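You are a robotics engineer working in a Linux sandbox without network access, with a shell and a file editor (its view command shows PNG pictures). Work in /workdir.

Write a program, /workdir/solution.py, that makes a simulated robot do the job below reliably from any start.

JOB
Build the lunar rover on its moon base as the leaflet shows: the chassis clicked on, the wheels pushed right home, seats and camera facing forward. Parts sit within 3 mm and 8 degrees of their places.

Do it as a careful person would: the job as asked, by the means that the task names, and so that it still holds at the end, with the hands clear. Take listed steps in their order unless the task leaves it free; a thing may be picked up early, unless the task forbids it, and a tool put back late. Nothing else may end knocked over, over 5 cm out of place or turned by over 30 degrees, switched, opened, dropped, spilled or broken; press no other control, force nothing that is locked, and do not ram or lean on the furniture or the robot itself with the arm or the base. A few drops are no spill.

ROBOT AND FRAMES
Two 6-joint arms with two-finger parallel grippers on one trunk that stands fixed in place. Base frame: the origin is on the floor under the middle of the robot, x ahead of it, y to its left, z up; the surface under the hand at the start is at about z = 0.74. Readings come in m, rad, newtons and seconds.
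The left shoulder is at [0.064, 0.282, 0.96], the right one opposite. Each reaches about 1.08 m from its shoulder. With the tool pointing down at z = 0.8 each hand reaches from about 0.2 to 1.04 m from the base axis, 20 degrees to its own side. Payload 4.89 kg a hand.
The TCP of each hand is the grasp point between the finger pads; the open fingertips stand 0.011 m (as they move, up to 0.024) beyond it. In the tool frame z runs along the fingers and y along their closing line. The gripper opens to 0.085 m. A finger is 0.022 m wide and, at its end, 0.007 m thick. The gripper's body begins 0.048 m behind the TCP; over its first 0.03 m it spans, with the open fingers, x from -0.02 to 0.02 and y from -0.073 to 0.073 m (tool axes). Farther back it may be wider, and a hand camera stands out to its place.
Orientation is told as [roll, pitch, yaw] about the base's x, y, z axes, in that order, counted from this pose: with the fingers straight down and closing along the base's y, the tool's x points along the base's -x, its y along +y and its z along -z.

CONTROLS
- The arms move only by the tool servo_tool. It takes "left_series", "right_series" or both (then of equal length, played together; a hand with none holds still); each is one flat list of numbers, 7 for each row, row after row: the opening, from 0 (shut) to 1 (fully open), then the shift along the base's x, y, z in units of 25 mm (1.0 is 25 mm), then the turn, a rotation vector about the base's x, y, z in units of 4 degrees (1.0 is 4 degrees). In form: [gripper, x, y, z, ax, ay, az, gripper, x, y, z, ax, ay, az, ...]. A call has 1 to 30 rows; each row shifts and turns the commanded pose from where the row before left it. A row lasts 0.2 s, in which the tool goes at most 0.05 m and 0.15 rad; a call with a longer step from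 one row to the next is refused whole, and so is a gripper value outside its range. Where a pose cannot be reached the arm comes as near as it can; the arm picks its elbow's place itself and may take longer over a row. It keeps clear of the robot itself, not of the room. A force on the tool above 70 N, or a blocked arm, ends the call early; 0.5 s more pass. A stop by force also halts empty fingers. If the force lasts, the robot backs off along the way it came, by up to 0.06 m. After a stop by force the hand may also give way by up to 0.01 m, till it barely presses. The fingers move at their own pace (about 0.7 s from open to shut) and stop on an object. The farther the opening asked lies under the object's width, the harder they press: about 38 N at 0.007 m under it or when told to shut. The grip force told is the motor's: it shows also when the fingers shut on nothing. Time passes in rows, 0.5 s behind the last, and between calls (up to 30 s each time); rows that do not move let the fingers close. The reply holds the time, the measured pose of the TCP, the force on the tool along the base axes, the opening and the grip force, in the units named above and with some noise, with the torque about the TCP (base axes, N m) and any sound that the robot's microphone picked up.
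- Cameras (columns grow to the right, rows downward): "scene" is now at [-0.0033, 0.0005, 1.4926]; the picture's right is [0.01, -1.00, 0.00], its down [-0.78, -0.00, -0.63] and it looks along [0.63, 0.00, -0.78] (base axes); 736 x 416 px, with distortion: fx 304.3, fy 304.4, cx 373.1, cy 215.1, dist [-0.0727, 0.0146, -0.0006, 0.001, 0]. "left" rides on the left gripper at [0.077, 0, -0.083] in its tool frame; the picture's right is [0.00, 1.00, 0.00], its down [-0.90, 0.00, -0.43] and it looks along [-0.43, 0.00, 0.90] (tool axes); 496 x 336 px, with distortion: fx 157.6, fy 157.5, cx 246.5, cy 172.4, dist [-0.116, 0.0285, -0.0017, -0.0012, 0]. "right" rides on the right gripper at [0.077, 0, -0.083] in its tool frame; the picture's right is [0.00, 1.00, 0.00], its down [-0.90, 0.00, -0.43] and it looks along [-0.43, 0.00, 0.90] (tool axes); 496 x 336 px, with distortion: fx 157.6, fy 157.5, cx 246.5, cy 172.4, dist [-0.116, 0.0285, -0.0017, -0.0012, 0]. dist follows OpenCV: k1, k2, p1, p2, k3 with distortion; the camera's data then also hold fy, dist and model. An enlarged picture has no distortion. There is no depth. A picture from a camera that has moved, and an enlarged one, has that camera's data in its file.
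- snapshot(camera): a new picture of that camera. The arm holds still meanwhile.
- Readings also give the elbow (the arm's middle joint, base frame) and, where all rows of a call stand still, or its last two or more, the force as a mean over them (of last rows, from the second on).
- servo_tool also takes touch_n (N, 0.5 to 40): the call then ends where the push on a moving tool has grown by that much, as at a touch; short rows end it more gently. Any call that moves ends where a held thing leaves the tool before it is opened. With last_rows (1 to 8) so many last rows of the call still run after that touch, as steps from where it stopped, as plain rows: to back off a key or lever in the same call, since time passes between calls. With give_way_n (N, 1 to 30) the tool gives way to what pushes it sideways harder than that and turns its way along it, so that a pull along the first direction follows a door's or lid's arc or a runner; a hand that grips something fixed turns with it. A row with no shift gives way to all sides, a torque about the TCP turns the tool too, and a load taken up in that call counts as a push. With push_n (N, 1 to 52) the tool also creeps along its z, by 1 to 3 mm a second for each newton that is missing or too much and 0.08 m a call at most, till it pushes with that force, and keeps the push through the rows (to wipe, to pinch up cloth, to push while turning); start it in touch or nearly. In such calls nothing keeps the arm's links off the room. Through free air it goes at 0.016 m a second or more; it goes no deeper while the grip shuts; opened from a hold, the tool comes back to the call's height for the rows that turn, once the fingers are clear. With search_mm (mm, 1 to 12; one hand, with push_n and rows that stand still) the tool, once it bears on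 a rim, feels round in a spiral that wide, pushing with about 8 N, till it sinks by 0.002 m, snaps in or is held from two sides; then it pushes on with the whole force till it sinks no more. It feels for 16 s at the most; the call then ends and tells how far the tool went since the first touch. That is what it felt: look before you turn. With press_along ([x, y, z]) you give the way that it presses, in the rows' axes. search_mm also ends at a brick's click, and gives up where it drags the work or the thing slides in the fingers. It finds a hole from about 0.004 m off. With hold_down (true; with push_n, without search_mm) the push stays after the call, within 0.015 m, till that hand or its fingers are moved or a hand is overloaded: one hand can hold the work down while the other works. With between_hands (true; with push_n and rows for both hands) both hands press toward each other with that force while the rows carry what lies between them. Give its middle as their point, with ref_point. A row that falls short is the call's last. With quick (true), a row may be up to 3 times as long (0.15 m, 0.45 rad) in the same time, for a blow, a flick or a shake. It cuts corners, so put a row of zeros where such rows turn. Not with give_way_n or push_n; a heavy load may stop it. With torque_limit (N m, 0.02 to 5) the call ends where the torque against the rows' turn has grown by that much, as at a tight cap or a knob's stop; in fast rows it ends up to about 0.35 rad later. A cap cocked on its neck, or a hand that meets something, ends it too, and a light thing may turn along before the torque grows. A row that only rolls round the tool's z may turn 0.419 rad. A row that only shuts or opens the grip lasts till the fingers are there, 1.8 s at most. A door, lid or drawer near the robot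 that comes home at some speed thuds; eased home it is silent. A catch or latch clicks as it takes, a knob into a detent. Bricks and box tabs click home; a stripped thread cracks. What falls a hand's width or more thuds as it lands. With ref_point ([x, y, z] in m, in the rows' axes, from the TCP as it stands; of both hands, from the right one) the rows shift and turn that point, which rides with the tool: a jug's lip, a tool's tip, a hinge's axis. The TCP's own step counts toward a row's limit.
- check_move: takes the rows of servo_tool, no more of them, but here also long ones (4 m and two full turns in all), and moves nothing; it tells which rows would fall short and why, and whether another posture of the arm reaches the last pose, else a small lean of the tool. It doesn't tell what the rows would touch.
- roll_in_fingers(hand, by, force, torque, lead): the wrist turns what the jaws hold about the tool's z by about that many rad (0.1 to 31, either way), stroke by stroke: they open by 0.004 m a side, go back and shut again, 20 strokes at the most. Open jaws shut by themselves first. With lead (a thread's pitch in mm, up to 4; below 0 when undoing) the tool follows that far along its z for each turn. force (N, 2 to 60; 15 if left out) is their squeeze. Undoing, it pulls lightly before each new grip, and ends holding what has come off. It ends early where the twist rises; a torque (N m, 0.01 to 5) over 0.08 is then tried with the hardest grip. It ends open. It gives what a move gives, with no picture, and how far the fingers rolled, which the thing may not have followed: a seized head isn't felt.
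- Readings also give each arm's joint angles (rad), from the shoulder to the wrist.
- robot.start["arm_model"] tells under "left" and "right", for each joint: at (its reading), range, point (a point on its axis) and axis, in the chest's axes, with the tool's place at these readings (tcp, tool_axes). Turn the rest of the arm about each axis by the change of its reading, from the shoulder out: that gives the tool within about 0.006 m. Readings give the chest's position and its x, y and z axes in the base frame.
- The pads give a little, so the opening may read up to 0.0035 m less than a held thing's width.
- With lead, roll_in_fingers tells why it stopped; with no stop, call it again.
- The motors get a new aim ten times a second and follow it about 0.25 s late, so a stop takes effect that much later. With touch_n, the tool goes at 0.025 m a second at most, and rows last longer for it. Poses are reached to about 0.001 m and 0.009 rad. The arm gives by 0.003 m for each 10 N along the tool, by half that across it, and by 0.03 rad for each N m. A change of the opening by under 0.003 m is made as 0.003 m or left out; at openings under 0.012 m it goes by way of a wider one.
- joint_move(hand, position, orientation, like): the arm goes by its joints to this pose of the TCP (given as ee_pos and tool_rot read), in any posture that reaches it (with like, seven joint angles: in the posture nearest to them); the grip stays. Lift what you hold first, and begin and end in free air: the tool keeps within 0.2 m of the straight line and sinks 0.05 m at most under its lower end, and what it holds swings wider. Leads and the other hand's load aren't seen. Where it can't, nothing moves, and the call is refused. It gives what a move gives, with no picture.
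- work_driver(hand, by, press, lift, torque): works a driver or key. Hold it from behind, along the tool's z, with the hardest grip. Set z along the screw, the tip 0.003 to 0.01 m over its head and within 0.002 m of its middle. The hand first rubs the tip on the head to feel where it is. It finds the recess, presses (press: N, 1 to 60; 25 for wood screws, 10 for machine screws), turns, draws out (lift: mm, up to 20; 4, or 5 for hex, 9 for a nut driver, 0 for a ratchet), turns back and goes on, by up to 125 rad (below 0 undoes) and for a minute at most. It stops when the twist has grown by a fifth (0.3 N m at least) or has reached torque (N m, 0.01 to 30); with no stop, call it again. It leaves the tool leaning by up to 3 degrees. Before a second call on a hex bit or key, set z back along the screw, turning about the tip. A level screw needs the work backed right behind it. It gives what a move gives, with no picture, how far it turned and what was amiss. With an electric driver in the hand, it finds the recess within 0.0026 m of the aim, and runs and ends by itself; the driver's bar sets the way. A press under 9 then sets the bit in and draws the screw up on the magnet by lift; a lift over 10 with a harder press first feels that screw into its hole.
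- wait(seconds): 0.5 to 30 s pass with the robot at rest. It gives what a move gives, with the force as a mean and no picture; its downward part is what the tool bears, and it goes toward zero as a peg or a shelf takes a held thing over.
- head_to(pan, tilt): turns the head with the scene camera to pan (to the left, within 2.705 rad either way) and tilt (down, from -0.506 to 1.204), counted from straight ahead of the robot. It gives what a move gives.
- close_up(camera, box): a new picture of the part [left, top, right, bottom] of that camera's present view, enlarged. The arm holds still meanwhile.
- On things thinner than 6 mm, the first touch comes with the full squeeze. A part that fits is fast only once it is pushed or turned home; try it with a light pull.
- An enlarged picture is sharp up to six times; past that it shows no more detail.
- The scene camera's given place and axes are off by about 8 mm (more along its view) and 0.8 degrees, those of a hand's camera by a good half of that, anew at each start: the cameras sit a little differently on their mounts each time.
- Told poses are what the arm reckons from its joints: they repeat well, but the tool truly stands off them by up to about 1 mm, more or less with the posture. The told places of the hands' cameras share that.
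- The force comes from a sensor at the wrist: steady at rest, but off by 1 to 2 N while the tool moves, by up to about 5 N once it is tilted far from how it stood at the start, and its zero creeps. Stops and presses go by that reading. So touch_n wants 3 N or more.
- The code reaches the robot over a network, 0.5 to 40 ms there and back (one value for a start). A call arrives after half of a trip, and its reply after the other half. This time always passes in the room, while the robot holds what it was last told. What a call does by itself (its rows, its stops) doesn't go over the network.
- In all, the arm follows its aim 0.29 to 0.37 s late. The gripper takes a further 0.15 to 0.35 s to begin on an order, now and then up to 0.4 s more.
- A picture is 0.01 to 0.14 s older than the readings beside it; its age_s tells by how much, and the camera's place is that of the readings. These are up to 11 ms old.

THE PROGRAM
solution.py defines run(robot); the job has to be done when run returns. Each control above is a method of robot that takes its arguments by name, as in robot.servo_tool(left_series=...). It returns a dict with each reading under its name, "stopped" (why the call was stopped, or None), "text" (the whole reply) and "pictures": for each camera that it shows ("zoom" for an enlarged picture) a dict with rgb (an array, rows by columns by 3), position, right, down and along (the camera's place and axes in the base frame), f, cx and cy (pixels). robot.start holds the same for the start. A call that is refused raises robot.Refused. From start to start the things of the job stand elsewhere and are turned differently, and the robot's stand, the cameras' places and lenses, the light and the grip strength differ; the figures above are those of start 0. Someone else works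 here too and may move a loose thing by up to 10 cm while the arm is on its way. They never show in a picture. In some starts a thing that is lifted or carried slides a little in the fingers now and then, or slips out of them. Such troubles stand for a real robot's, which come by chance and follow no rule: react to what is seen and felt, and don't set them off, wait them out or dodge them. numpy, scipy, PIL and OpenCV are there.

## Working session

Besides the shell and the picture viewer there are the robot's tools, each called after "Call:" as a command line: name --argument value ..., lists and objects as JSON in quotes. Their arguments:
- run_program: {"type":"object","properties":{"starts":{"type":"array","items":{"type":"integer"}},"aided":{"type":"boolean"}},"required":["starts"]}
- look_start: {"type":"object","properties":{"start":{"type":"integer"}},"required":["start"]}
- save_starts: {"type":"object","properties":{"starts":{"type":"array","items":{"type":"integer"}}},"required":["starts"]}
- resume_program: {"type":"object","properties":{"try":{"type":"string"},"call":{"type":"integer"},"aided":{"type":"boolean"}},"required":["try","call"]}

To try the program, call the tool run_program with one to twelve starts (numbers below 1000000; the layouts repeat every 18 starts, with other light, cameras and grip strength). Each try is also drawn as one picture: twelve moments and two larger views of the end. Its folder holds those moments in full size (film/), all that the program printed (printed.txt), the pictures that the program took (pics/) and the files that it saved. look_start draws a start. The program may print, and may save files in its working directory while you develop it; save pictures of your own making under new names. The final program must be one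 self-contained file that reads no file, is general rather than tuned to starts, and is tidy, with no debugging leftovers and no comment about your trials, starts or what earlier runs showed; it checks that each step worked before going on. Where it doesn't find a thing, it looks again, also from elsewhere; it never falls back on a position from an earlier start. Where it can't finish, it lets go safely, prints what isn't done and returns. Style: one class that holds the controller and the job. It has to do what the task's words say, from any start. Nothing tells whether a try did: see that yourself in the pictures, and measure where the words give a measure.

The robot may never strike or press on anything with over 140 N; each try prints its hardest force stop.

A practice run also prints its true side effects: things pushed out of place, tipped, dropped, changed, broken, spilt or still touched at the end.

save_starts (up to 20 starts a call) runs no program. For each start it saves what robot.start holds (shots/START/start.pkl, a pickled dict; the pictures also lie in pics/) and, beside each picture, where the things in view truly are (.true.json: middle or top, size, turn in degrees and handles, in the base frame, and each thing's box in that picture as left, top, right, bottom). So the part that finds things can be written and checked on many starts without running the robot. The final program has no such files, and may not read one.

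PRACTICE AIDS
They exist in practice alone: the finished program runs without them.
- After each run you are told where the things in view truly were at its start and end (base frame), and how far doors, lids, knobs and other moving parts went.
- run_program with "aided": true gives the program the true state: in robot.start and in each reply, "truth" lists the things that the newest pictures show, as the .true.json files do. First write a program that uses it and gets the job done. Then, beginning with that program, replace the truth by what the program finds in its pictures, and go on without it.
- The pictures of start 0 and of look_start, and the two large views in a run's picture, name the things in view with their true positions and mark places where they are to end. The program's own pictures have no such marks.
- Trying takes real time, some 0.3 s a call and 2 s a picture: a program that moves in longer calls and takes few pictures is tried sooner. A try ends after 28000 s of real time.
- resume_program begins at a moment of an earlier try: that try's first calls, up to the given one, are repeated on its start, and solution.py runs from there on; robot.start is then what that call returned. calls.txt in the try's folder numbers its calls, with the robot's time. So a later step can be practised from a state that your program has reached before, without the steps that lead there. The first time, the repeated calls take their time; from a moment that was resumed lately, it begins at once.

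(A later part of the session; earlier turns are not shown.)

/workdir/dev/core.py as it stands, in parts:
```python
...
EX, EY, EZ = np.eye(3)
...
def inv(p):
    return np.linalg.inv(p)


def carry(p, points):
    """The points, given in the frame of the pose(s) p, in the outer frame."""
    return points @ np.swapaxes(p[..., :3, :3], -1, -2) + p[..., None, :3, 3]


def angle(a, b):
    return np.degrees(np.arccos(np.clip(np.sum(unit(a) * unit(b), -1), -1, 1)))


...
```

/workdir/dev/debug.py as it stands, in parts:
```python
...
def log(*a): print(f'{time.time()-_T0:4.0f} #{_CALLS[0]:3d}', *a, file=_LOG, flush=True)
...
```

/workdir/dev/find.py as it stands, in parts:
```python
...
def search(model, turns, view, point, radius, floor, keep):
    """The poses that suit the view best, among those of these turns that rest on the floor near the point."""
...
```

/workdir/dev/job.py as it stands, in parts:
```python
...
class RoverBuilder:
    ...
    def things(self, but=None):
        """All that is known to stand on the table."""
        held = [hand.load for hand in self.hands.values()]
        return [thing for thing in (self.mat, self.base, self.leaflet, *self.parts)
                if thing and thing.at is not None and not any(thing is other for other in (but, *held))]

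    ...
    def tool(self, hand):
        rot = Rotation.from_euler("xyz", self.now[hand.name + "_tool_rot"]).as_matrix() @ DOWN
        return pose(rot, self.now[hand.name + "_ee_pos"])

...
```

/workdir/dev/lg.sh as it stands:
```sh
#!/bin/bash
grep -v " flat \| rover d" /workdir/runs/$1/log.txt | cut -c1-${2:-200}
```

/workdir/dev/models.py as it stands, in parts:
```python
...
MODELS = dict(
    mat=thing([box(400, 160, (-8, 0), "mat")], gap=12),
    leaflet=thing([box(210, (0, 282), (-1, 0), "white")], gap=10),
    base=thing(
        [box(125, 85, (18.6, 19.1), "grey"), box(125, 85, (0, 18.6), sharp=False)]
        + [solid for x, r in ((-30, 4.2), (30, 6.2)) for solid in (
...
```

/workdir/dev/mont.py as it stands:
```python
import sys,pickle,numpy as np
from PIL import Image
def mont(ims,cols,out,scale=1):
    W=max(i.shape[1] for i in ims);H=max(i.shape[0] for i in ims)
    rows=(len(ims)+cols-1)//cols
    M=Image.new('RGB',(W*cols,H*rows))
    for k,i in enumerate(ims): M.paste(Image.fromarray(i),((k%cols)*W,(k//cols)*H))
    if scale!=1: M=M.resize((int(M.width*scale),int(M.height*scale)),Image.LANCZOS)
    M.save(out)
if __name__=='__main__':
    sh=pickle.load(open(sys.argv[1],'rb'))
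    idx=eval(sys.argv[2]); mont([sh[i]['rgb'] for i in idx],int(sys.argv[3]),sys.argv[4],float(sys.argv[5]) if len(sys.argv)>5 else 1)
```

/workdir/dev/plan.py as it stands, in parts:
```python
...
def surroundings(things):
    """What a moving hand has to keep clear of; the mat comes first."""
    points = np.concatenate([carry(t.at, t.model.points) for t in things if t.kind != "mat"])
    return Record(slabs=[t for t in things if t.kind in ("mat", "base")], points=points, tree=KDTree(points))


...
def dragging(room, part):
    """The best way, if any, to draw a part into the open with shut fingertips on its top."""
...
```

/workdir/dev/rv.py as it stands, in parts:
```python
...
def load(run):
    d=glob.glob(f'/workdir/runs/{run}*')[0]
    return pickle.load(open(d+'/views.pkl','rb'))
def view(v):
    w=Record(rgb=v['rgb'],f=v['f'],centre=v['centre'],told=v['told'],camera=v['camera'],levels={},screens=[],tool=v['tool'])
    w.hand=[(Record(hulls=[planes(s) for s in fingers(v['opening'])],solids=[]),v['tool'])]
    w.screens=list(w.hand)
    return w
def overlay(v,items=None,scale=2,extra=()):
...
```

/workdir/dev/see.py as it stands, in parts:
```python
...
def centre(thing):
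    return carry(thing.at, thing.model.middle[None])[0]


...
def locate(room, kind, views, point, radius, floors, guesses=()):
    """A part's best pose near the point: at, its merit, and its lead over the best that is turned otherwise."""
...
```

```bash
cd /workdir/dev; cat > /tmp/a.py <<'E'
import glob,re,collections,numpy as np
T=collections.defaultdict(list);F=collections.defaultdict(list)
for f in sorted(glob.glob('/workdir/runs/02[4-9]*/log.txt')):
    L=open(f).read().split('\n')
    for i,l in enumerate(L):
        m=re.search(r'locate (\w+) n(\d) m([\d.-]+) lead([\d.-]+) T(\d+) \[(.*?)\] err \[(.*?)\]',l)
        if not m: continue
        k,n,me,lead=m[1],int(m[2]),float(m[3]),float(m[4]); e=np.linalg.norm([float(x) for x in m[7].split()])
        if lead>0.07 or n==5 or me<.35:
            (T if e<4 else F)[k].append((me,f.split('/')[-2][:3]+f.split('start')[1][:4],m[6].split()[0][:3]))
for k in T:
    print(k,'true',len(T[k]),[x[:2] for x in sorted(T[k])[:4]]); print('    false',len(F[k]),sorted(F[k])[::-1][:7])
E
python /tmp/a.py
```

```text
chassis true 33 [(0.7, '025111/'), (0.7, '026118/'), (0.71, '024103/'), (0.71, '026122/')]
    false 0 []
seat true 102 [(0.48, '028144/'), (0.52, '02498/l'), (0.59, '028147/'), (0.6, '028144/')]
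    false 25 [(0.66, '029162/', '771'), (0.65, '029162/', '771'), (0.62, '028147/', '559'), (0.6, '029162/', '836'), (0.56, '029162/', '775'), (0.54, '028147/', '560'), (0.53, '029162/', '841')]
camera true 45 [(0.65, '029175/'), (0.66, '026118/'), (0.66, '029175/'), (0.67, '029165/')]
    false 8 [(0.59, '029175/', '843'), (0.53, '029175/', '828'), (0.52, '029175/', '855'), (0.52, '029175/', '848'), (0.52, '029175/', '833'), (0.44, '029175/', '831'), (0.43, '029175/', '841')]
wheel true 125 [(0.32, '026120/'), (0.52, '026120/'), (0.54, '026119/'), (0.55, '026120/')]
    false 51 [(0.63, '026119/', '694'), (0.61, '026119/', '779'), (0.58, '026119/', '693'), (0.56, '026119/', '694'), (0.56, '026119/', '693'), (0.55, '026119/', '675'), (0.53, '026119/', '687')]
dish true 31 [(0.72, '029170/'), (0.75, '02498/l'), (0.77, '029170/'), (0.78, '026122/')]
    false 28 [(0.74, '026118/', '962'), (0.67, '026118/', '937'), (0.65, '026118/', '941'), (0.58, '026118/', '959'), (0.44, '029175/', '853'), (0.42, '029175/', '834'), (0.42, '029175/', '833')]
console true 41 [(0.56, '026119/'), (0.58, '029165/'), (0.59, '029175/'), (0.6, '025111/')]
    false 9 [(0.7, '026120/', '945'), (0.67, '026120/', '672'), (0.65, '026120/', '664'), (0.62, '026120/', '666'), (0.55, '026120/', '802'), (0.54, '026120/', '658'), (0.5, '026120/', '782')]
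battery true 39 [(0.73, '025114/'), (0.73, '026123/'), (0.74, '024103/'), (0.75, '026123/')]
    false 6 [(0.69, '026124/', '644'), (0.56, '026124/', '641'), (0.52, '026124/', '591'), (0.52, '026124/', '586'), (0.44, '026124/', '700'), (0.41, '026124/', '638')]
roof true 36 [(0.63, '026119/'), (0.64, '029162/'), (0.69, '025110/'), (0.71, '028146/')]
    false 112 [(0.49, '029162/', '843'), (0.49, '029162/', '843'), (0.46, '029162/', '835'), (0.44, '029162/', '831'), (0.37, '029162/', '834'), (0.35, '029170/', '398'), (0.35, '028147/', '572')]
mast true 35 [(0.53, '026120/'), (0.54, '028144/'), (0.55, '028153/'), (0.56, '025110/')]
    false 4 [(0.43, '028153/', '658'), (0.32, '028153/', '735'), (0.32, '028153/', '735'), (0.31, '028153/', '809')]
chest true 41 [(0.63, '029162/'), (0.64, '02497/l'), (0.64, '025113/'), (0.67, '028151/')]
    false 43 [(0.6, '026122/', '584'), (0.52, '029162/', '654'), (0.51, '026122/', '585'), (0.5, '028146/', '926'), (0.48, '029162/', '838'), (0.48, '028146/', '944'), (0.47, '029162/', '846')]
```

```bash
cd /workdir/dev; ./lg.sh 029_start162 190 | awk '/SETBACK-DROP seat/{f=1} f' | grep -v "plan \|still base" | head -70
```

```text
 300 #250 SETBACK-DROP seat 14 17 [624.51   5.17 851.52] in base [-21.13 -28.5  103.52]
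 301 #252 SETBACK Setback('the seat slipped out of the fingers') sup 0.7804858723188689 ['build', 'push_on', 'travel', 'move', 'play']
 312 #266 spot () 2s seat[ 760 -290] seat[559 384] console[571 315] chest[636 413] camera[561 222] battery[489  -2] roof[ 777 -312] mast[ 453 -314] dish[ 580 -420] mem 360
 320 #272 STEP left seat
 324 #276  locate seat n2 m0.65 lead0.14 T82 [ 771.87 -294.33  752.5 ] err [ 180.9 -305.3  -27.5] 1.0s
 326 #276  locate roof n2 m0.84 lead0.33 T0 [ 767.26 -306.93  755.34] err [0.3 0.1 0.2] 1.4s
 331 #282  realign d[-0.5  0.1  0. ] s0.69 err [-0.   0.4  0.5]
 334 #287  realign d[-0.7 -0.2  0.1] s0.54 err [-0.4 -0.4 -0.3]
 335 #288  took seat w23.9 f18.2
 340 #292  held d[ 0. -0.  0.] r0.0 sup 0.80/0.79/0.91 err [ 1.3 -1.1 -0.4]
 344 #296  held d[-0. -0. -0.] r-0.0 sup 0.74/0.74/0.85 err [ 1.5 -0.2 -0. ]
 349 #298   contact 4.5 [  9.  -14.1  11.4] F [ 0.6 -0.7  0.5]
 353 #299   contact 6.5 [-5.620655200951025e-22, -2.878400106384888e-22, -0.9999999999999981] 1 [  8.9 -14.   11.2] F [ 0.1 -1.1  6.5]
 357 #304  in_place left seat n1 True [0.82 0.84 0.84 0.84 0.84 0.28]
 357 #304 STEP right seat
 371 #319 spot ['seat'] 5s seat[ 753 -316] console[571 315] chest[636 413] camera[561 222] battery[489  -2] roof[ 777 -312] mast[ 453 -314] dish[ 580 -420] mem 366
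 377 #325  locate seat n2 m0.56 lead0.05 T88 [ 776.16 -303.7   750.48] err [ 141.2 -277.7  -68.5] 0.9s
 380 #328  locate seat n3 m0.56 lead0.08 T85 [ 775.86 -302.91  750.99] err [ 140.9 -276.9  -68. ] 1.5s
 382 #328  locate roof n3 m0.74 lead0.21 T0 [ 767.07 -306.99  755.25] err [0.1 0.  0.2] 2.4s
 422 #342 spot ['seat'] 31s seat console[571 315] chest[636 413] camera[561 222] battery[489  -2] roof[ 777 -312] mast[ 453 -314] dish[ 580 -420] mem 369
 484 #355 spot ['seat'] 46s seat console[571 315] chest[636 413] camera[561 222] battery[489  -2] roof[ 777 -312] mast[ 453 -314] dish[ 580 -420] mem 369
 495 #361  locate battery n2 m0.92 lead0.16 T0 [488.31  -2.27 763.17] err [ 0.3 -0.3  0.4] 2.3s
 500 #367  locate roof n2 m0.81 lead0.34 T0 [ 767.14 -307.01  755.45] err [ 0.1 -0.   0.3] 1.4s
 504 #372  locate dish n2 m0.90 lead0.90 T0 [ 579.31 -418.21  755.45] err [ 0.3 -0.2  0.5] 0.9s
 551 #387 spot ['seat'] 38s seat[ 793 -305] console[571 315] chest[636 413] camera[561 222] battery[488  -2] roof[ 767 -307] mast[ 453 -314] dish[ 579 -418] mem 371
 561 #391  locate seat n2 m0.47 lead0.04 T153 [ 777.15 -304.11  747.53] err [ 142.2 -278.1  -71.5] 1.8s
 565 #393  locate seat n3 m0.66 lead0.24 T89 [ 771.8  -294.7   752.38] err [ 136.8 -268.7  -66.6] 2.7s
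 569 #393  locate roof n3 m0.40 lead0.03 T116 [ 763.81 -303.21  751.17] err [-3.1  3.7 -3.8] 3.9s
 575 #396   contact 3 [261.9 146.  -26.6] F [-0.7  0.9  0.8]
 579 #399 STEP right seat
 585 #407  locate seat n2 m0.44 lead0.00 T97 [ 778.74 -298.23  761.33] err [ 143.7 -272.2  -57.7] 2.0s
 590 #409  locate seat n3 m0.41 lead0.05 T103 [ 774.98 -300.81  755.13] err [ 140.  -274.8  -63.9] 3.3s
 597 #411  locate seat n4 m0.44 lead0.12 T99 [ 770.59 -298.8   754.23] err [ 135.6 -272.8  -64.8] 5.2s
 603 #411  locate roof n4 m0.71 lead0.29 T28 [ 773.62 -308.34  755.49] err [-0.4 -0.3  0.4] 6.8s
 614 #426  still roof False [0.21]
 654 #426 spot ['seat'] 41s seat[ 710 -143] console[571 315] chest[636 413] camera[561 222] battery[488  -2] roof mast[ 453 -314] dish[ 579 -418] mem 377
 671 #434  locate seat n2 m0.43 lead0.07 T92 [670.38 -88.18 840.05] err [ 35.4 -62.2  21.1] 6.3s
 683 #436  locate seat n3 m0.39 lead0.08 T90 [670.71 -88.73 839.07] err [ 35.7 -62.7  20.1] 10.4s
 693 #436  locate roof n3 m0.28 lead0.03 T25 [ 698.33 -107.69  787.21] err [-75.7 200.3  32.1] 10.0s
 772 #451 spot ['seat'] 66s seat[824 -74] console[571 315] chest[636 413] camera[561 222] battery[488  -2] roof mast[ 453 -314] dish[ 579 -418] mem 411
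 782 #455  locate seat n2 m0.50 lead0.02 T24 [816.63 -70.   765.41] err [181.6 -44.  -53.6] 1.6s
 786 #457  locate seat n3 m0.60 lead0.19 T29 [836.37 -72.38 761.58] err [201.4 -46.4 -57.4] 3.2s
 792 #457  locate roof n3 m0.44 lead0.09 T116 [831.14 -69.32 771.19] err [ 57.  238.7  16.2] 5.6s
 797 #460   contact 3 [ 38.8 185.1   4.2] F [-0.6  0.9 -0.2]
 799 #464 STEP right seat
 804 #469  locate seat n2 m0.53 lead0.04 T24 [819.07 -67.32 762.8 ] err [184.1 -41.3 -56.2] 2.3s
 809 #471  locate seat n3 m0.43 lead0.01 T87 [832.08 -75.1  757.55] err [197.1 -49.1 -61.4] 3.9s
 818 #473  locate seat n4 m0.40 lead0.02 T90 [829.53 -74.37 750.54] err [194.5 -48.4 -68.5] 7.7s
 829 #477  locate seat n5 m0.40 lead0.07 T90 [829.48 -74.29 750.65] err [194.5 -48.3 -68.4] 6.9s
 842 #477  locate roof n5 m0.33 lead0.02 T123 [830.51 -60.94 760.55] err [ 56.4 247.1   5.6] 13.7s
 904 #491 spot ['seat'] 48s seat[839  27] console[571 315] chest[636 413] camera[561 222] battery[488  -2] roof mast[ 453 -314] dish[ 579 -418] mem 416
 914 #495  locate seat n2 m0.52 lead0.05 T87 [839.12  28.01 759.44] err [204.1  54.  -59.6] 0.9s
 917 #497  locate seat n3 m0.49 lead0.04 T29 [843.05  34.87 766.19] err [208.   60.9 -52.8] 1.6s
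 922 #500  locate seat n4 m0.46 lead0.02 T28 [842.43  34.25 766.69] err [207.4  60.3 -52.3] 2.7s
 929 #503  locate seat n5 m0.53 lead0.09 T90 [838.53   2.98 756.58] err [203.5  29.  -62.4] 3.9s
 935 #503  locate roof n5 m0.49 lead0.06 T162 [843.34  17.89 755.61] err [ 69.4 325.9   0.7] 6.1s
 937 #503 SETBACK Setback("the seat can't be gripped where it lies") sup 0.9194530067972669 ['build']
 962 #518 spot () 12s seat console[571 315] chest[636 413] camera[561 222] battery[488  -2] roof mast[ 453 -314] dish[ 579 -418] mem 416
 962 #518 STEP right seat
 999 #531 spot ['seat'] 29s seat[835 -82] console[571 315] chest[636 413] camera[561 222] battery[488  -2] roof mast[ 453 -314] dish[ 579 -418] mem 419
1010 #535  locate seat n2 m0.55 lead0.03 T73 [822.49 -59.4  758.33] err [187.5 -33.4 -60.7] 0.8s
1013 #537  locate seat n3 m0.41 lead0.01 T89 [824.14 -74.36 753.32] err [189.1 -48.4 -65.7] 1.5s
1018 #539  locate seat n4 m0.49 lead0.09 T45 [836.97 -67.93 764.69] err [202.  -41.9 -54.3] 2.3s
1021 #539  locate roof n4 m0.32 lead0.08 T59 [833.71 -74.42 765.99] err [ 59.8 233.6  10.9] 3.7s
1026 #543  realign d[1.  0.1 0.2] s0.46 err [202.  -42.3 -55.8]
1026 #543 SETBACK Setback("the seat isn't where it was") sup 0.45850134832634526 ['build', 'make_handy', 'take']
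1040 #558 spot () 5s seat[837 -68] console[571 315] chest[636 413] camera[561 222] battery[488  -2] roof[ 769 -306] mast[ 453 -314] dish[ 579 -418] mem 419
1048 #568 STEP right seat
1052 #572  locate seat n2 m0.50 lead0.00 T89 [836.05 -36.03 759.34] err [201.  -10.  -59.7] 0.8s
1055 #574  locate seat n3 m0.53 lead0.04 T29 [836.66 -67.86 764.08] err [201.7 -41.9 -54.9] 1.4s
```

```bash
cd /workdir/dev; cat > /tmp/a.py <<'E'
from rv import *
np.set_printoptions(precision=3,suppress=True)
V={v['call']:v for v in load('029_start175')}
print([c for c in V if 438<c<460])
v=V[444]; things=[Record(kind=k,model=MODELS[k],at=a,woodwork=np.zeros((0,3)),tried=[]) for k,a,_ in v['things']]
part=next(t for t in things if t.kind=='camera'); rest=[t for t in things if t is not part]; room=surroundings(rest)
cs=[c for c in V if 438<c<=444]
views=[view(V[c]) for c in cs]
for w in views: w.screens=w.hand+[(t.model,t.at) for t in rest if t.kind!='mat']
f=locate(room,'camera',views,centre(part),.03,[.748],[part.at]); print(f.merit,f.lead); part.at=f.at
print(inv(things[1].at)@part.at); print(things[1].at)
pts=carry(inv(things[1].at)@part.at,part.model.points); print(pts.min(0),pts.max(0))
d=dragging(room,part); print(d.side,angle(d.tool[:3,2],-EZ),d.pull, inv(things[1].at)@d.tool)
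mont([overlay(V[c],scale=1.5) for c in cs+[c for c in V if 450<c<=454]],2,'/tmp/o.png')
pickle.dump((rest,part),open('/tmp/c175.pkl','wb')) if 0 else 0
E
PYTHONPATH=.:$PYTHONPATH python /tmp/a.py; grep -n "44[5-9]\|450" /workdir/runs/029_start175/calls.txt | head -8 | cut -c1-400
```

```text
[442, 444, 452, 454]
0.7305449369040348 0.24604155492607577
[[-0.942 -0.001  0.335 -0.173]
 [-0.335  0.021 -0.942  0.044]
 [-0.006 -1.    -0.02   0.011]
 [ 0.     0.     0.     1.   ]]
[[-0.01   1.     0.     0.632]
 [-1.    -0.01   0.     0.05 ]
 [ 0.     0.     1.     0.748]
 [ 0.     0.     0.     1.   ]]
[-0.18   0.005  0.   ] [-0.14   0.046  0.021]
1 0.00017188861786743417 [-0.028  0.028  0.   ] [[ 0.01  -1.    -0.    -0.166]
 [-1.    -0.01  -0.     0.027]
 [ 0.     0.    -1.     0.045]
 [ 0.     0.     0.     1.   ]]
249:249 446.8 s servo_tool
250:250 446.8 s close_up
251:251 446.9 s close_up
252:252 448.8 s servo_tool
253:253 450.9 s servo_tool
445:445 761.7 s servo_tool
446:446 764.8 s servo_tool
447:447 771.3 s servo_tool
```

View /tmp/o.png

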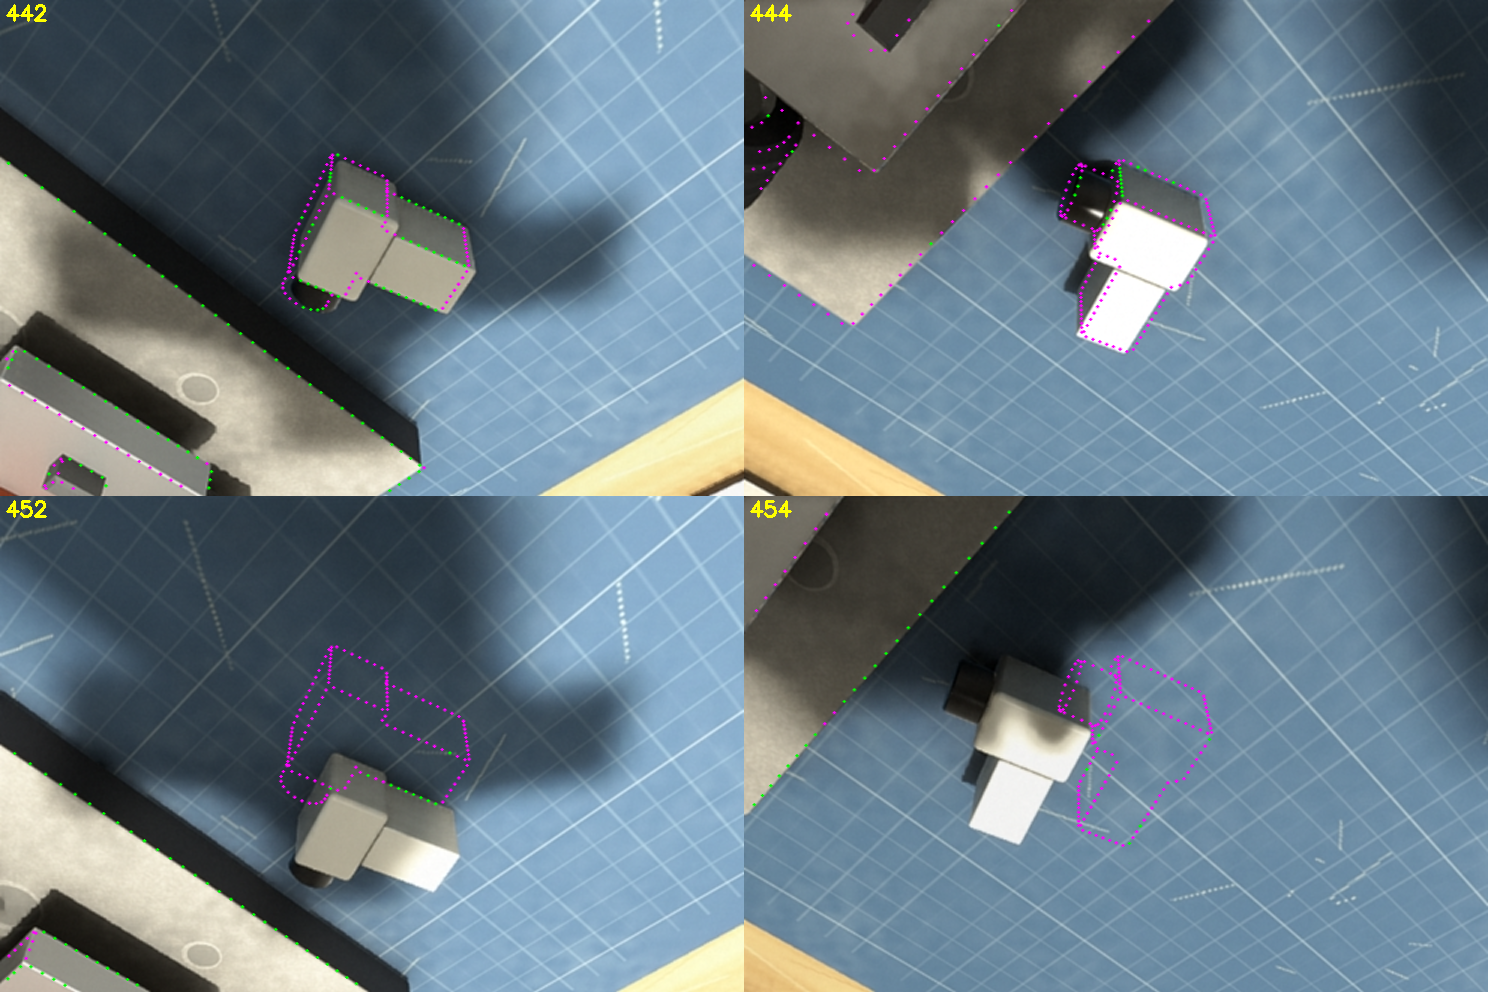

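```bash
cd /workdir/runs; for d in 02[6-9]*; do [ -f $d/log.txt ] && grep -q "contact 3 " $d/log.txt && { echo == $d; grep -B9 -A6 "contact 3 " $d/log.txt | grep "contact\|locate" | cut -c1-130 | head -14; }; done; grep -n "def ground\|def flat_grid" -A4 ../dev/*.py | head -20
```

```text
== 029_start162
 565 #393  locate seat n3 m0.66 lead0.24 T89 [ 771.8  -294.7   752.38] err [ 136.8 -268.7  -66.6] 2.7s
 569 #393  locate roof n3 m0.40 lead0.03 T116 [ 763.81 -303.21  751.17] err [-3.1  3.7 -3.8] 3.9s
 575 #396   contact 3 [261.9 146.  -26.6] F [-0.7  0.9  0.8]
 585 #407  locate seat n2 m0.44 lead0.00 T97 [ 778.74 -298.23  761.33] err [ 143.7 -272.2  -57.7] 2.0s
 590 #409  locate seat n3 m0.41 lead0.05 T103 [ 774.98 -300.81  755.13] err [ 140.  -274.8  -63.9] 3.3s
 597 #411  locate seat n4 m0.44 lead0.12 T99 [ 770.59 -298.8   754.23] err [ 135.6 -272.8  -64.8] 5.2s
 603 #411  locate roof n4 m0.71 lead0.29 T28 [ 773.62 -308.34  755.49] err [-0.4 -0.3  0.4] 6.8s
 782 #455  locate seat n2 m0.50 lead0.02 T24 [816.63 -70.   765.41] err [181.6 -44.  -53.6] 1.6s
 786 #457  locate seat n3 m0.60 lead0.19 T29 [836.37 -72.38 761.58] err [201.4 -46.4 -57.4] 3.2s
 792 #457  locate roof n3 m0.44 lead0.09 T116 [831.14 -69.32 771.19] err [ 57.  238.7  16.2] 5.6s
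 797 #460   contact 3 [ 38.8 185.1   4.2] F [-0.6  0.9 -0.2]
 804 #469  locate seat n2 m0.53 lead0.04 T24 [819.07 -67.32 762.8 ] err [184.1 -41.3 -56.2] 2.3s
 809 #471  locate seat n3 m0.43 lead0.01 T87 [832.08 -75.1  757.55] err [197.1 -49.1 -61.4] 3.9s
 818 #473  locate seat n4 m0.40 lead0.02 T90 [829.53 -74.37 750.54] err [194.5 -48.4 -68.5] 7.7s
== 029_start175
 561 #444  locate camera n2 m0.73 lead0.25 T91 [661.31 210.78 758.51] err [0.2 0.7 0.5] 3.4s
 565 #444  locate dish n2 m0.30 lead0.00 T52 [658.34 209.35 765.23] err [ 45.3 479.4   2.3] 3.3s
 571 #447   contact 3 [-165.9   27.7  -20.3] F [0.4 0.2 1.6]
 580 #454  locate camera n2 m0.68 lead0.21 T91 [661.32 210.62 758.56] err [0.2 0.6 0.6] 2.1s
 582 #454  locate dish n2 m0.34 lead0.05 T66 [657.46 215.02 768.67] err [ 44.5 485.1   5.7] 1.9s
 588 #457   contact 3 [-166.6   28.8  -20.4] F [0.3 0.5 0.5]
 598 #465  locate camera n2 m0.67 lead0.20 T92 [661.26 210.71 758.86] err [0.1 0.7 0.9] 3.6s
 602 #465  locate dish n2 m0.34 lead0.06 T66 [657.55 214.72 768.5 ] err [ 44.6 484.8   5.5] 4.1s
 608 #468   contact 3 [-167.1   28.7  -20.1] F [1.  0.  0.8]
 617 #475  locate camera n2 m0.65 lead0.19 T92 [661.13 210.75 758.85] err [-0.   0.7  0.8] 3.4s
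 622 #475  locate dish n2 m0.35 lead0.06 T66 [657.4  214.78 768.45] err [ 44.5 484.8   5.5] 5.3s
 629 #478   contact 3 [-168.3   28.5  -20.3] F [-0.   0.1  1. ]
 637 #485  locate camera n2 m0.67 lead0.21 T91 [661.12 210.73 758.51] err [-0.   0.7  0.5] 1.9s
 642 #485  locate dish n2 m0.35 lead0.06 T66 [657.27 215.01 768.42] err [ 44.3 485.    5.5] 4.5s
../dev/core.py:96:def flat_grid(half_x, half_y, gap):
../dev/core.py-97-    return np.array(list(itertools.product(steps(-half_x, half_x, gap), steps(-half_y, half_y, gap), [0])))
../dev/core.py-98-
../dev/core.py-99-
../dev/core.py-100-def ring(solid, count):
--
../dev/plan.py:82:def ground(room, points, margin=0.0):
../dev/plan.py-83-    """The height of the table, the mat or the base under these points."""
../dev/plan.py-84-    height = np.full(np.shape(points)[:-1], TABLE)
../dev/plan.py-85-    for slab in room.slabs:
../dev/plan.py-86-        height = np.where(over(slab, points, margin), slab.at[2, 3] + slab.model.solids[0].span[2, 1], height)
```

```bash
cd /workdir/dev; cat mkexp.py; cat _exp.py; cat ed.py; grep -n "def postures" -A12 core.py find.py; sed -n 430,440p ../runs/029_start175/calls.txt
```

```text
"""python mkexp.py RUN CALL expfile : solution.py = controller restored from the recorded view at CALL + expfile's exp(me, hand)"""
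import sys,pickle,glob,subprocess,numpy as np
run,call,name=sys.argv[1],int(sys.argv[2]),sys.argv[3]
V=pickle.load(open(glob.glob(f'/workdir/runs/{run}*')[0]+'/views.pkl','rb'))
v=[v for v in V if v['call']<=call][-1]
mounts={u['side']:(np.linalg.inv(u['told'])@u['camera']).tolist() for u in V if u['call']<=call}
eyes={u['side']:(np.linalg.inv(u['tool'])@u['told']).tolist() for u in V if u['call']<=call}
st=dict(side=v['side'],opening=float(v['opening']),load=v['load'],held=None if v['held'] is None else v['held'].tolist(),things=[(k,a.tolist(),b) for k,a,b in v['things']],mounts=mounts,eyes=eyes)
start=pickle.load(open(glob.glob('/workdir/shots/0/start.pkl')[0],'rb'))
lens={n:{k:(np.asarray(x).tolist()) for k,x in p.items() if k!='rgb'}|dict(shape=p['rgb'].shape) for n,p in start['pictures'].items()}
open('_exp.py','w').write(f'''_ST={st!r}
_LENS={lens!r}
def run(robot):
    robot = _Robot(robot)
    robot.start = dict(robot.r.wait(seconds=0.5)); robot.start['pictures']={{n: dict(p, rgb=np.zeros(p['shape'],np.uint8)) for n,p in _LENS.items()}}
    me = RoverBuilder(robot); me.calibrated = me.clicked = True
    for s,h in me.hands.items(): h.mount=np.array(_ST['mounts'][s]); h.eye=np.array(_ST['eyes'][s]); h.opening=min(OPEN,me.now[h.name+'_width'])
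    for k,a,b in _ST['things']:
        a=np.array(a)
        if k in('mat','base','leaflet'): setattr(me,k,Record(kind=k,model=MODELS[k],at=a))
        else:
            p=me.missing(k)[0]; p.at=a
            if b: p.step=min([s for s in STEPS if s.kind==k],key=lambda s:np.linalg.norm((me.base.at@s.home-a)[:3,3]))
    me.table = carry(me.mat.at, np.array([(x, y, -MAT) for x in (-0.56, 0.56) for y in (-0.22, 0.33)]))
    hand=me.hands[_ST['side']]; hand.opening=_ST['opening']
    if _ST['load']: hand.load=me.missing(_ST['load'])[0]; hand.held=np.array(_ST['held']); hand.load.at=me.tool(hand)@hand.held
    try: exp(me,hand)
    finally: pickle.dump(_VIEWS, open('views.pkl', 'wb'))
'''+open(name+'.py').read())
subprocess.run(['python','build.py','debug','_exp'])
_ST={'side': 1, 'opening': 0.056, 'load': None, 'held': None, 'things': [('mat', [[-0.007107914499643916, 0.9999747384541604, -2.2360093474651286e-06, 0.7108952287024412], [-0.9999747384566601, -0.007107914499626146, 1.5893764763214118e-08, 0.05253541455046392], [0.0, 2.2360658339391026e-06, 0.9999999999975, 0.7480003577705134], [0.0, 0.0, 0.0, 1.0]], False), ('base', [[-0.9849737443254745, -0.17270414873087642, 7.723556927190928e-07, 0.7326757610396263], [0.17270414873260345, -0.9849737443156249, 4.404932274015514e-06, 0.09400699067025403], [0.0, 4.4721316678670235e-06, 0.9999999999899998, 0.7480001727869053], [0.0, 0.0, 0.0, 1.0]], False), ('leaflet', [[-0.09900363634496107, 0.3403377319449671, -0.9350767392064835, 0.9376437348223153], [-0.9950870715623201, -0.033861029864498786, 0.09303306222005606, 0.13894531851618577], [0.0, 0.939693385563116, 0.3420180421102499, 0.7403420180421102], [0.0, 0.0, 0.0, 1.0]], False), ('chassis', [[-0.9849737443254745, -0.17270414873087642, 7.723556927190928e-07, 0.732675791933854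], [0.17270414873260345, -0.9849737443156249, 4.404932274015514e-06, 0.09400716686754498], [0.0, 4.4721316678670235e-06, 0.9999999999899998, 0.7880001727865054], [0.0, 0.0, 0.0, 1.0]], True), ('wheel', [[0.002467621579909102, -0.007141759499351757, 0.9999714526500204, 0.5967781619080407], [0.960002604674281, -0.279956989212208, -0.004368433338374869, -0.14669118133752912], [0.27998019548234926, 0.9599859787843201, 0.006165279813308543, 0.772665966938236], [0.0, 0.0, 0.0, 1.0]], False), ('wheel', [[0.004914599805542202, -0.002180819696358613, 0.9999855452626323, 0.6568021710041734], [0.7395788678727478, -0.6730505639020372, -0.005102609843518611, -0.14690059326876448], [0.6730519630049503, 0.7395932547397948, -0.0016948860084055673, 0.7727312295622052], [0.0, 0.0, 0.0, 1.0]], False), ('wheel', [[-0.01606938161817075, -0.0002810098078144344, -0.9998708396627521, 0.5933180484890183], [0.06913757059469257, 0.9976061647858251, -0.0013915148512076473, -0.24592922790982497], [0.997477704666462, -0.0691510015459295, -0.01601148583115758, 0.773615681593385], [0.0, 0.0, 0.0, 1.0]], False), ('wheel', [[-0.01091762725075316, -0.0020054409364914376, -0.9999383899130306, 0.6551665632231469], [0.10327143867906402, 0.9946483100558865, -0.0031223798816412255, -0.2468137391494456], [0.9945932914354338, -0.10329916509642854, -0.010652094724084423, 0.7714113926845375], [0.0, 0.0, 0.0, 1.0]], False), ('seat', [[-0.9898640531226991, -0.0032654350955666103, 0.14198060877859095, 0.6346700881902251], [0.1419994132279769, -0.006515801677436006, 0.9898452964839562, 0.45456043901588505], [-0.0023071580814772725, 0.9999734402783593, 0.0069134477252750836, 0.7534268884204482], [0.0, 0.0, 0.0, 1.0]], False), ('seat', [[-0.9657467872049995, 0.2594796145232948, -0.0018635047796891004, 0.5856537680960295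], [-0.2594824326805176, -0.9657467065253188, 0.0014717220186953152, 0.4525136853215345], [-0.0014177917414824304, 0.0019048575647593548, 0.9999971806881437, 0.7484280900957074], [0.0, 0.0, 0.0, 1.0]], False), ('console', [[0.5763182943475561, 0.8172063582233284, -0.005567017126662175, 0.6941305929237769], [-0.8172164968564675, 0.5763303546718005, 0.0007207978357992742, 0.3134091707997915], [0.003797481529481909, 0.0041340492548936165, 0.9999842442612741, 0.748676725528274], [0.0, 0.0, 0.0, 1.0]], False), ('chest', [[0.8526253699674513, 0.5224636118121827, -0.00785829625528731, 0.5695033117756136], [-0.522490330803967, 0.8526435322640215, -0.001691480030619224, 0.3442388902559329], [0.0058165887105798035, 0.005548082596879912, 0.9999676925157482, 0.750554605707706], [0.0, 0.0, 0.0, 1.0]], False), ('camera', [[0.14325416837639587, 0.9895268265757317, -0.01774549885886213, 0.6516846472085517], [-0.9892699279669058, 0.14265110429205713, -0.03155427173315842, 0.24306830194512197], [-0.028692383364590426, 0.022075369333699666, 0.9993444977612277, 0.7496928848150435], [0.0, 0.0, 0.0, 1.0]], False), ('battery', [[-0.9975008707628161, -0.06993690632228354, -0.010042009833228395, 0.5672647152509558], [0.07002257891117214, -0.99750962430328, -0.008449133976820867, 0.2475663118136581], [-0.009426095164552152, -0.009131185925044518, 0.9999138813785668, 0.7460317083841741], [0.0, 0.0, 0.0, 1.0]], False), ('roof', [[-0.6491491674610216, 0.760640215532392, 0.005641001639613272, 0.6884610933953242], [-0.7606260217856317, -0.6490301020378636, -0.014421568267113672, -0.06808574479914008], [-0.007308444925258508, -0.01365244167010445, 0.9998800915455902, 0.7486017045977154], [0.0, 0.0, 0.0, 1.0]], False), ('mast', [[0.30472843761820595, 0.9524357839516435, -0.002580068833338919, 0.5363801609468898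], [-0.9524380554297389, 0.3047312695469877, 0.0007771290100536432, -0.32594496302284415], [0.00152639312902399, 0.002220542433438762, 0.9999963696510686, 0.7387411005925467], [0.0, 0.0, 0.0, 1.0]], False), ('dish', [[0.47440328754066924, -0.8803075974790819, -0.0002336476246827356, 0.8358478910701068], [0.8802897967687828, 0.4743953505549976, -0.006238996439844809, -0.22187885264941234], [0.005603077313458035, 0.0027541228019694343, 0.9999805099761752, 0.7459866412763125], [0.0, 0.0, 0.0, 1.0]], False)], 'mounts': {1: [[0.9999756797725947, -0.00350638737324139, 0.0060286906476306615, 0.00470669276994895], [0.0034966473287781404, 0.999992565743217, 0.001625397106962542, -0.00229776051172359], [-0.0060343451006887195, -0.0016042773718862127, 0.9999805062966571, -0.0029925916903325023], [0.0, 0.0, 0.0, 1.0]], -1: [[0.9999869300136665, 0.001324457833656804, -0.00493817914722622, -0.0005717984561986467], [-0.0013428984142298756, 0.99999213122003, -0.003732843671119371, -0.0007717376084356298], [0.004933196295738945, 0.003739426355849544, 0.9999808399488648, -0.012373031746015839], [0.0, 0.0, 0.0, 1.0]]}, 'eyes': {1: [[-0.001343250529870838, -0.9029340529318128, -0.42977616708713634, 0.076615698829681], [0.999998427157845, -0.0014743761754862361, -2.8128642566863524e-05, 0.00010974798413893039], [-0.0006082906741933958, -0.4297756912946158, 0.9029350128150927, -0.08335233652451479], [0.0, 0.0, 0.0, 1.0]], -1: [[-0.001475543859465558, -0.9030011785532535, -0.4296345740447439, 0.07674406978950454], [0.9999986127690449, -0.0015061167506568468, -0.00026882635141953464, 0.00021034713824980011], [-0.0004041594523122975, -0.4296344739858841, 0.9030023438256592, -0.08263539695316513], [0.0, 0.0, 0.0, 1.0]]}}
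_LENS={'scene': {'position': [-0.0033, 0.0005, 1.4926], 'right': [0.0061, -1.0, 0.0], 'down': [-0.7771, -0.0047, -0.6294], 'along': [0.6294, 0.0038, -0.7771], 'f': 304.3, 'cx': 373.1, 'cy': 215.1, 'fy': 304.4, 'dist': [-0.0727, 0.0146, -0.0006, 0.001, 0.0], 'model': 'radial', 'age_s': 0.055, 'shape': (416, 736, 3)}, 'right': {'position': [0.604, -0.3339, 1.0798], 'right': [-0.0025, 1.0, -0.001], 'down': [0.9029, 0.0028, 0.4297], 'along': [0.4297, 0.0002, -0.9029], 'f': 157.6, 'cx': 246.5, 'cy': 172.4, 'fy': 157.5, 'dist': [-0.116, 0.0285, -0.0017, -0.0012, 0.0], 'model': 'radial', 'age_s': 0.03, 'shape': (336, 496, 3)}, 'left': {'position': [0.5292, 0.3037, 1.0941], 'right': [-0.003, 1.0, -0.0006], 'down': [0.9028, 0.0029, 0.4299], 'along': [0.4299, 0.0007, -0.9028], 'f': 157.6, 'cx': 246.5, 'cy': 172.4, 'fy': 157.5, 'dist': [-0.116, 0.0285, -0.0017, -0.0012, 0.0], 'model': 'radial', 'age_s': 0.029, 'shape': (336, 496, 3)}}
def run(robot):
    robot = _Robot(robot)
    robot.start = dict(robot.r.wait(seconds=0.5)); robot.start['pictures']={n: dict(p, rgb=np.zeros(p['shape'],np.uint8)) for n,p in _LENS.items()}
    me = RoverBuilder(robot); me.calibrated = me.clicked = True
    for s,h in me.hands.items(): h.mount=np.array(_ST['mounts'][s]); h.eye=np.array(_ST['eyes'][s]); h.opening=min(OPEN,me.now[h.name+'_width'])
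    for k,a,b in _ST['things']:
        a=np.array(a)
        if k in('mat','base','leaflet'): setattr(me,k,Record(kind=k,model=MODELS[k],at=a))
        else:
            p=me.missing(k)[0]; p.at=a
            if b: p.step=min([s for s in STEPS if s.kind==k],key=lambda s:np.linalg.norm((me.base.at@s.home-a)[:3,3]))
    me.table = carry(me.mat.at, np.array([(x, y, -MAT) for x in (-0.56, 0.56) for y in (-0.22, 0.33)]))
    hand=me.hands[_ST['side']]; hand.opening=_ST['opening']
    if _ST['load']: hand.load=me.missing(_ST['load'])[0]; hand.held=np.array(_ST['held']); hand.load.at=me.tool(hand)@hand.held
    try: exp(me,hand)
    finally: pickle.dump(_VIEWS, open('views.pkl', 'wb'))
def exp(me,hand):
    def show(tag):
        print(tag, me.now['t'], 'tip', np.round((me.tool(hand)@shift(0,0,fingertip(hand.opening)))[:3,3]*1e3,1), 'F', me.now[hand.name+'_ft_force'], 'M', me.now[hand.name+'_ft_torque'], 'w', me.now[hand.name+'_width'], me.now['stopped'], me.now[hand.name+'_joint angles'], me.now[hand.name+'_elbow'])
    show('start')
    for k in range(3):
        me.feel(hand, hand.aim@shift(0,0,.008), 3*MM); show('feel')
        print(me.now['text'][-400:] if k==0 else '')
    p=(me.tool(hand)@shift(0,0,.01))[:3,3]
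    me.snap(hand,p,.06)
    me.robot.snapshot(camera='scene'); me.robot.snapshot(camera=hand.name)
    o=me.hands[-hand.side]
    me.robot.close_up(camera='scene', box=[373,100,553,220])
def sub(path, old, new, count=1):
    s=open(path).read(); assert old in s, (path, old); open(path,'w').write(s.replace(old,new,count))
def between(path, start, end, new):
    s=open(path).read(); a=s.index(start); b=s.index(end,a); open(path,'w').write(s[:a]+new+s[b:])
find.py:169:def postures(ups, yaw_step, yaw_range=360):
find.py-170-    """The turns that point each of these directions of a model upward, at every yaw."""
find.py-171-    ups = unit(np.array(ups, float) + [0, 1e-6, 0])
find.py-172-    tips = turn(unit(np.cross(ups, EZ)) * np.radians(angle(ups, EZ))[:, None])
find.py-173-    yaws = turn(np.outer(np.radians(np.arange(0, yaw_range, yaw_step)), EZ))
find.py-174-    return (yaws @ tips[:, None]).reshape(-1, 3, 3)
430 729.1 s servo_tool
431 729.1 s close_up
432 733.0 s servo_tool
433 734.0 s servo_tool
434 735.1 s servo_tool
435 735.1 s close_up
436 739.0 s servo_tool
437 740.0 s servo_tool
438 740.0 s close_up
439 748.6 s servo_tool
440 749.7 s servo_tool
```

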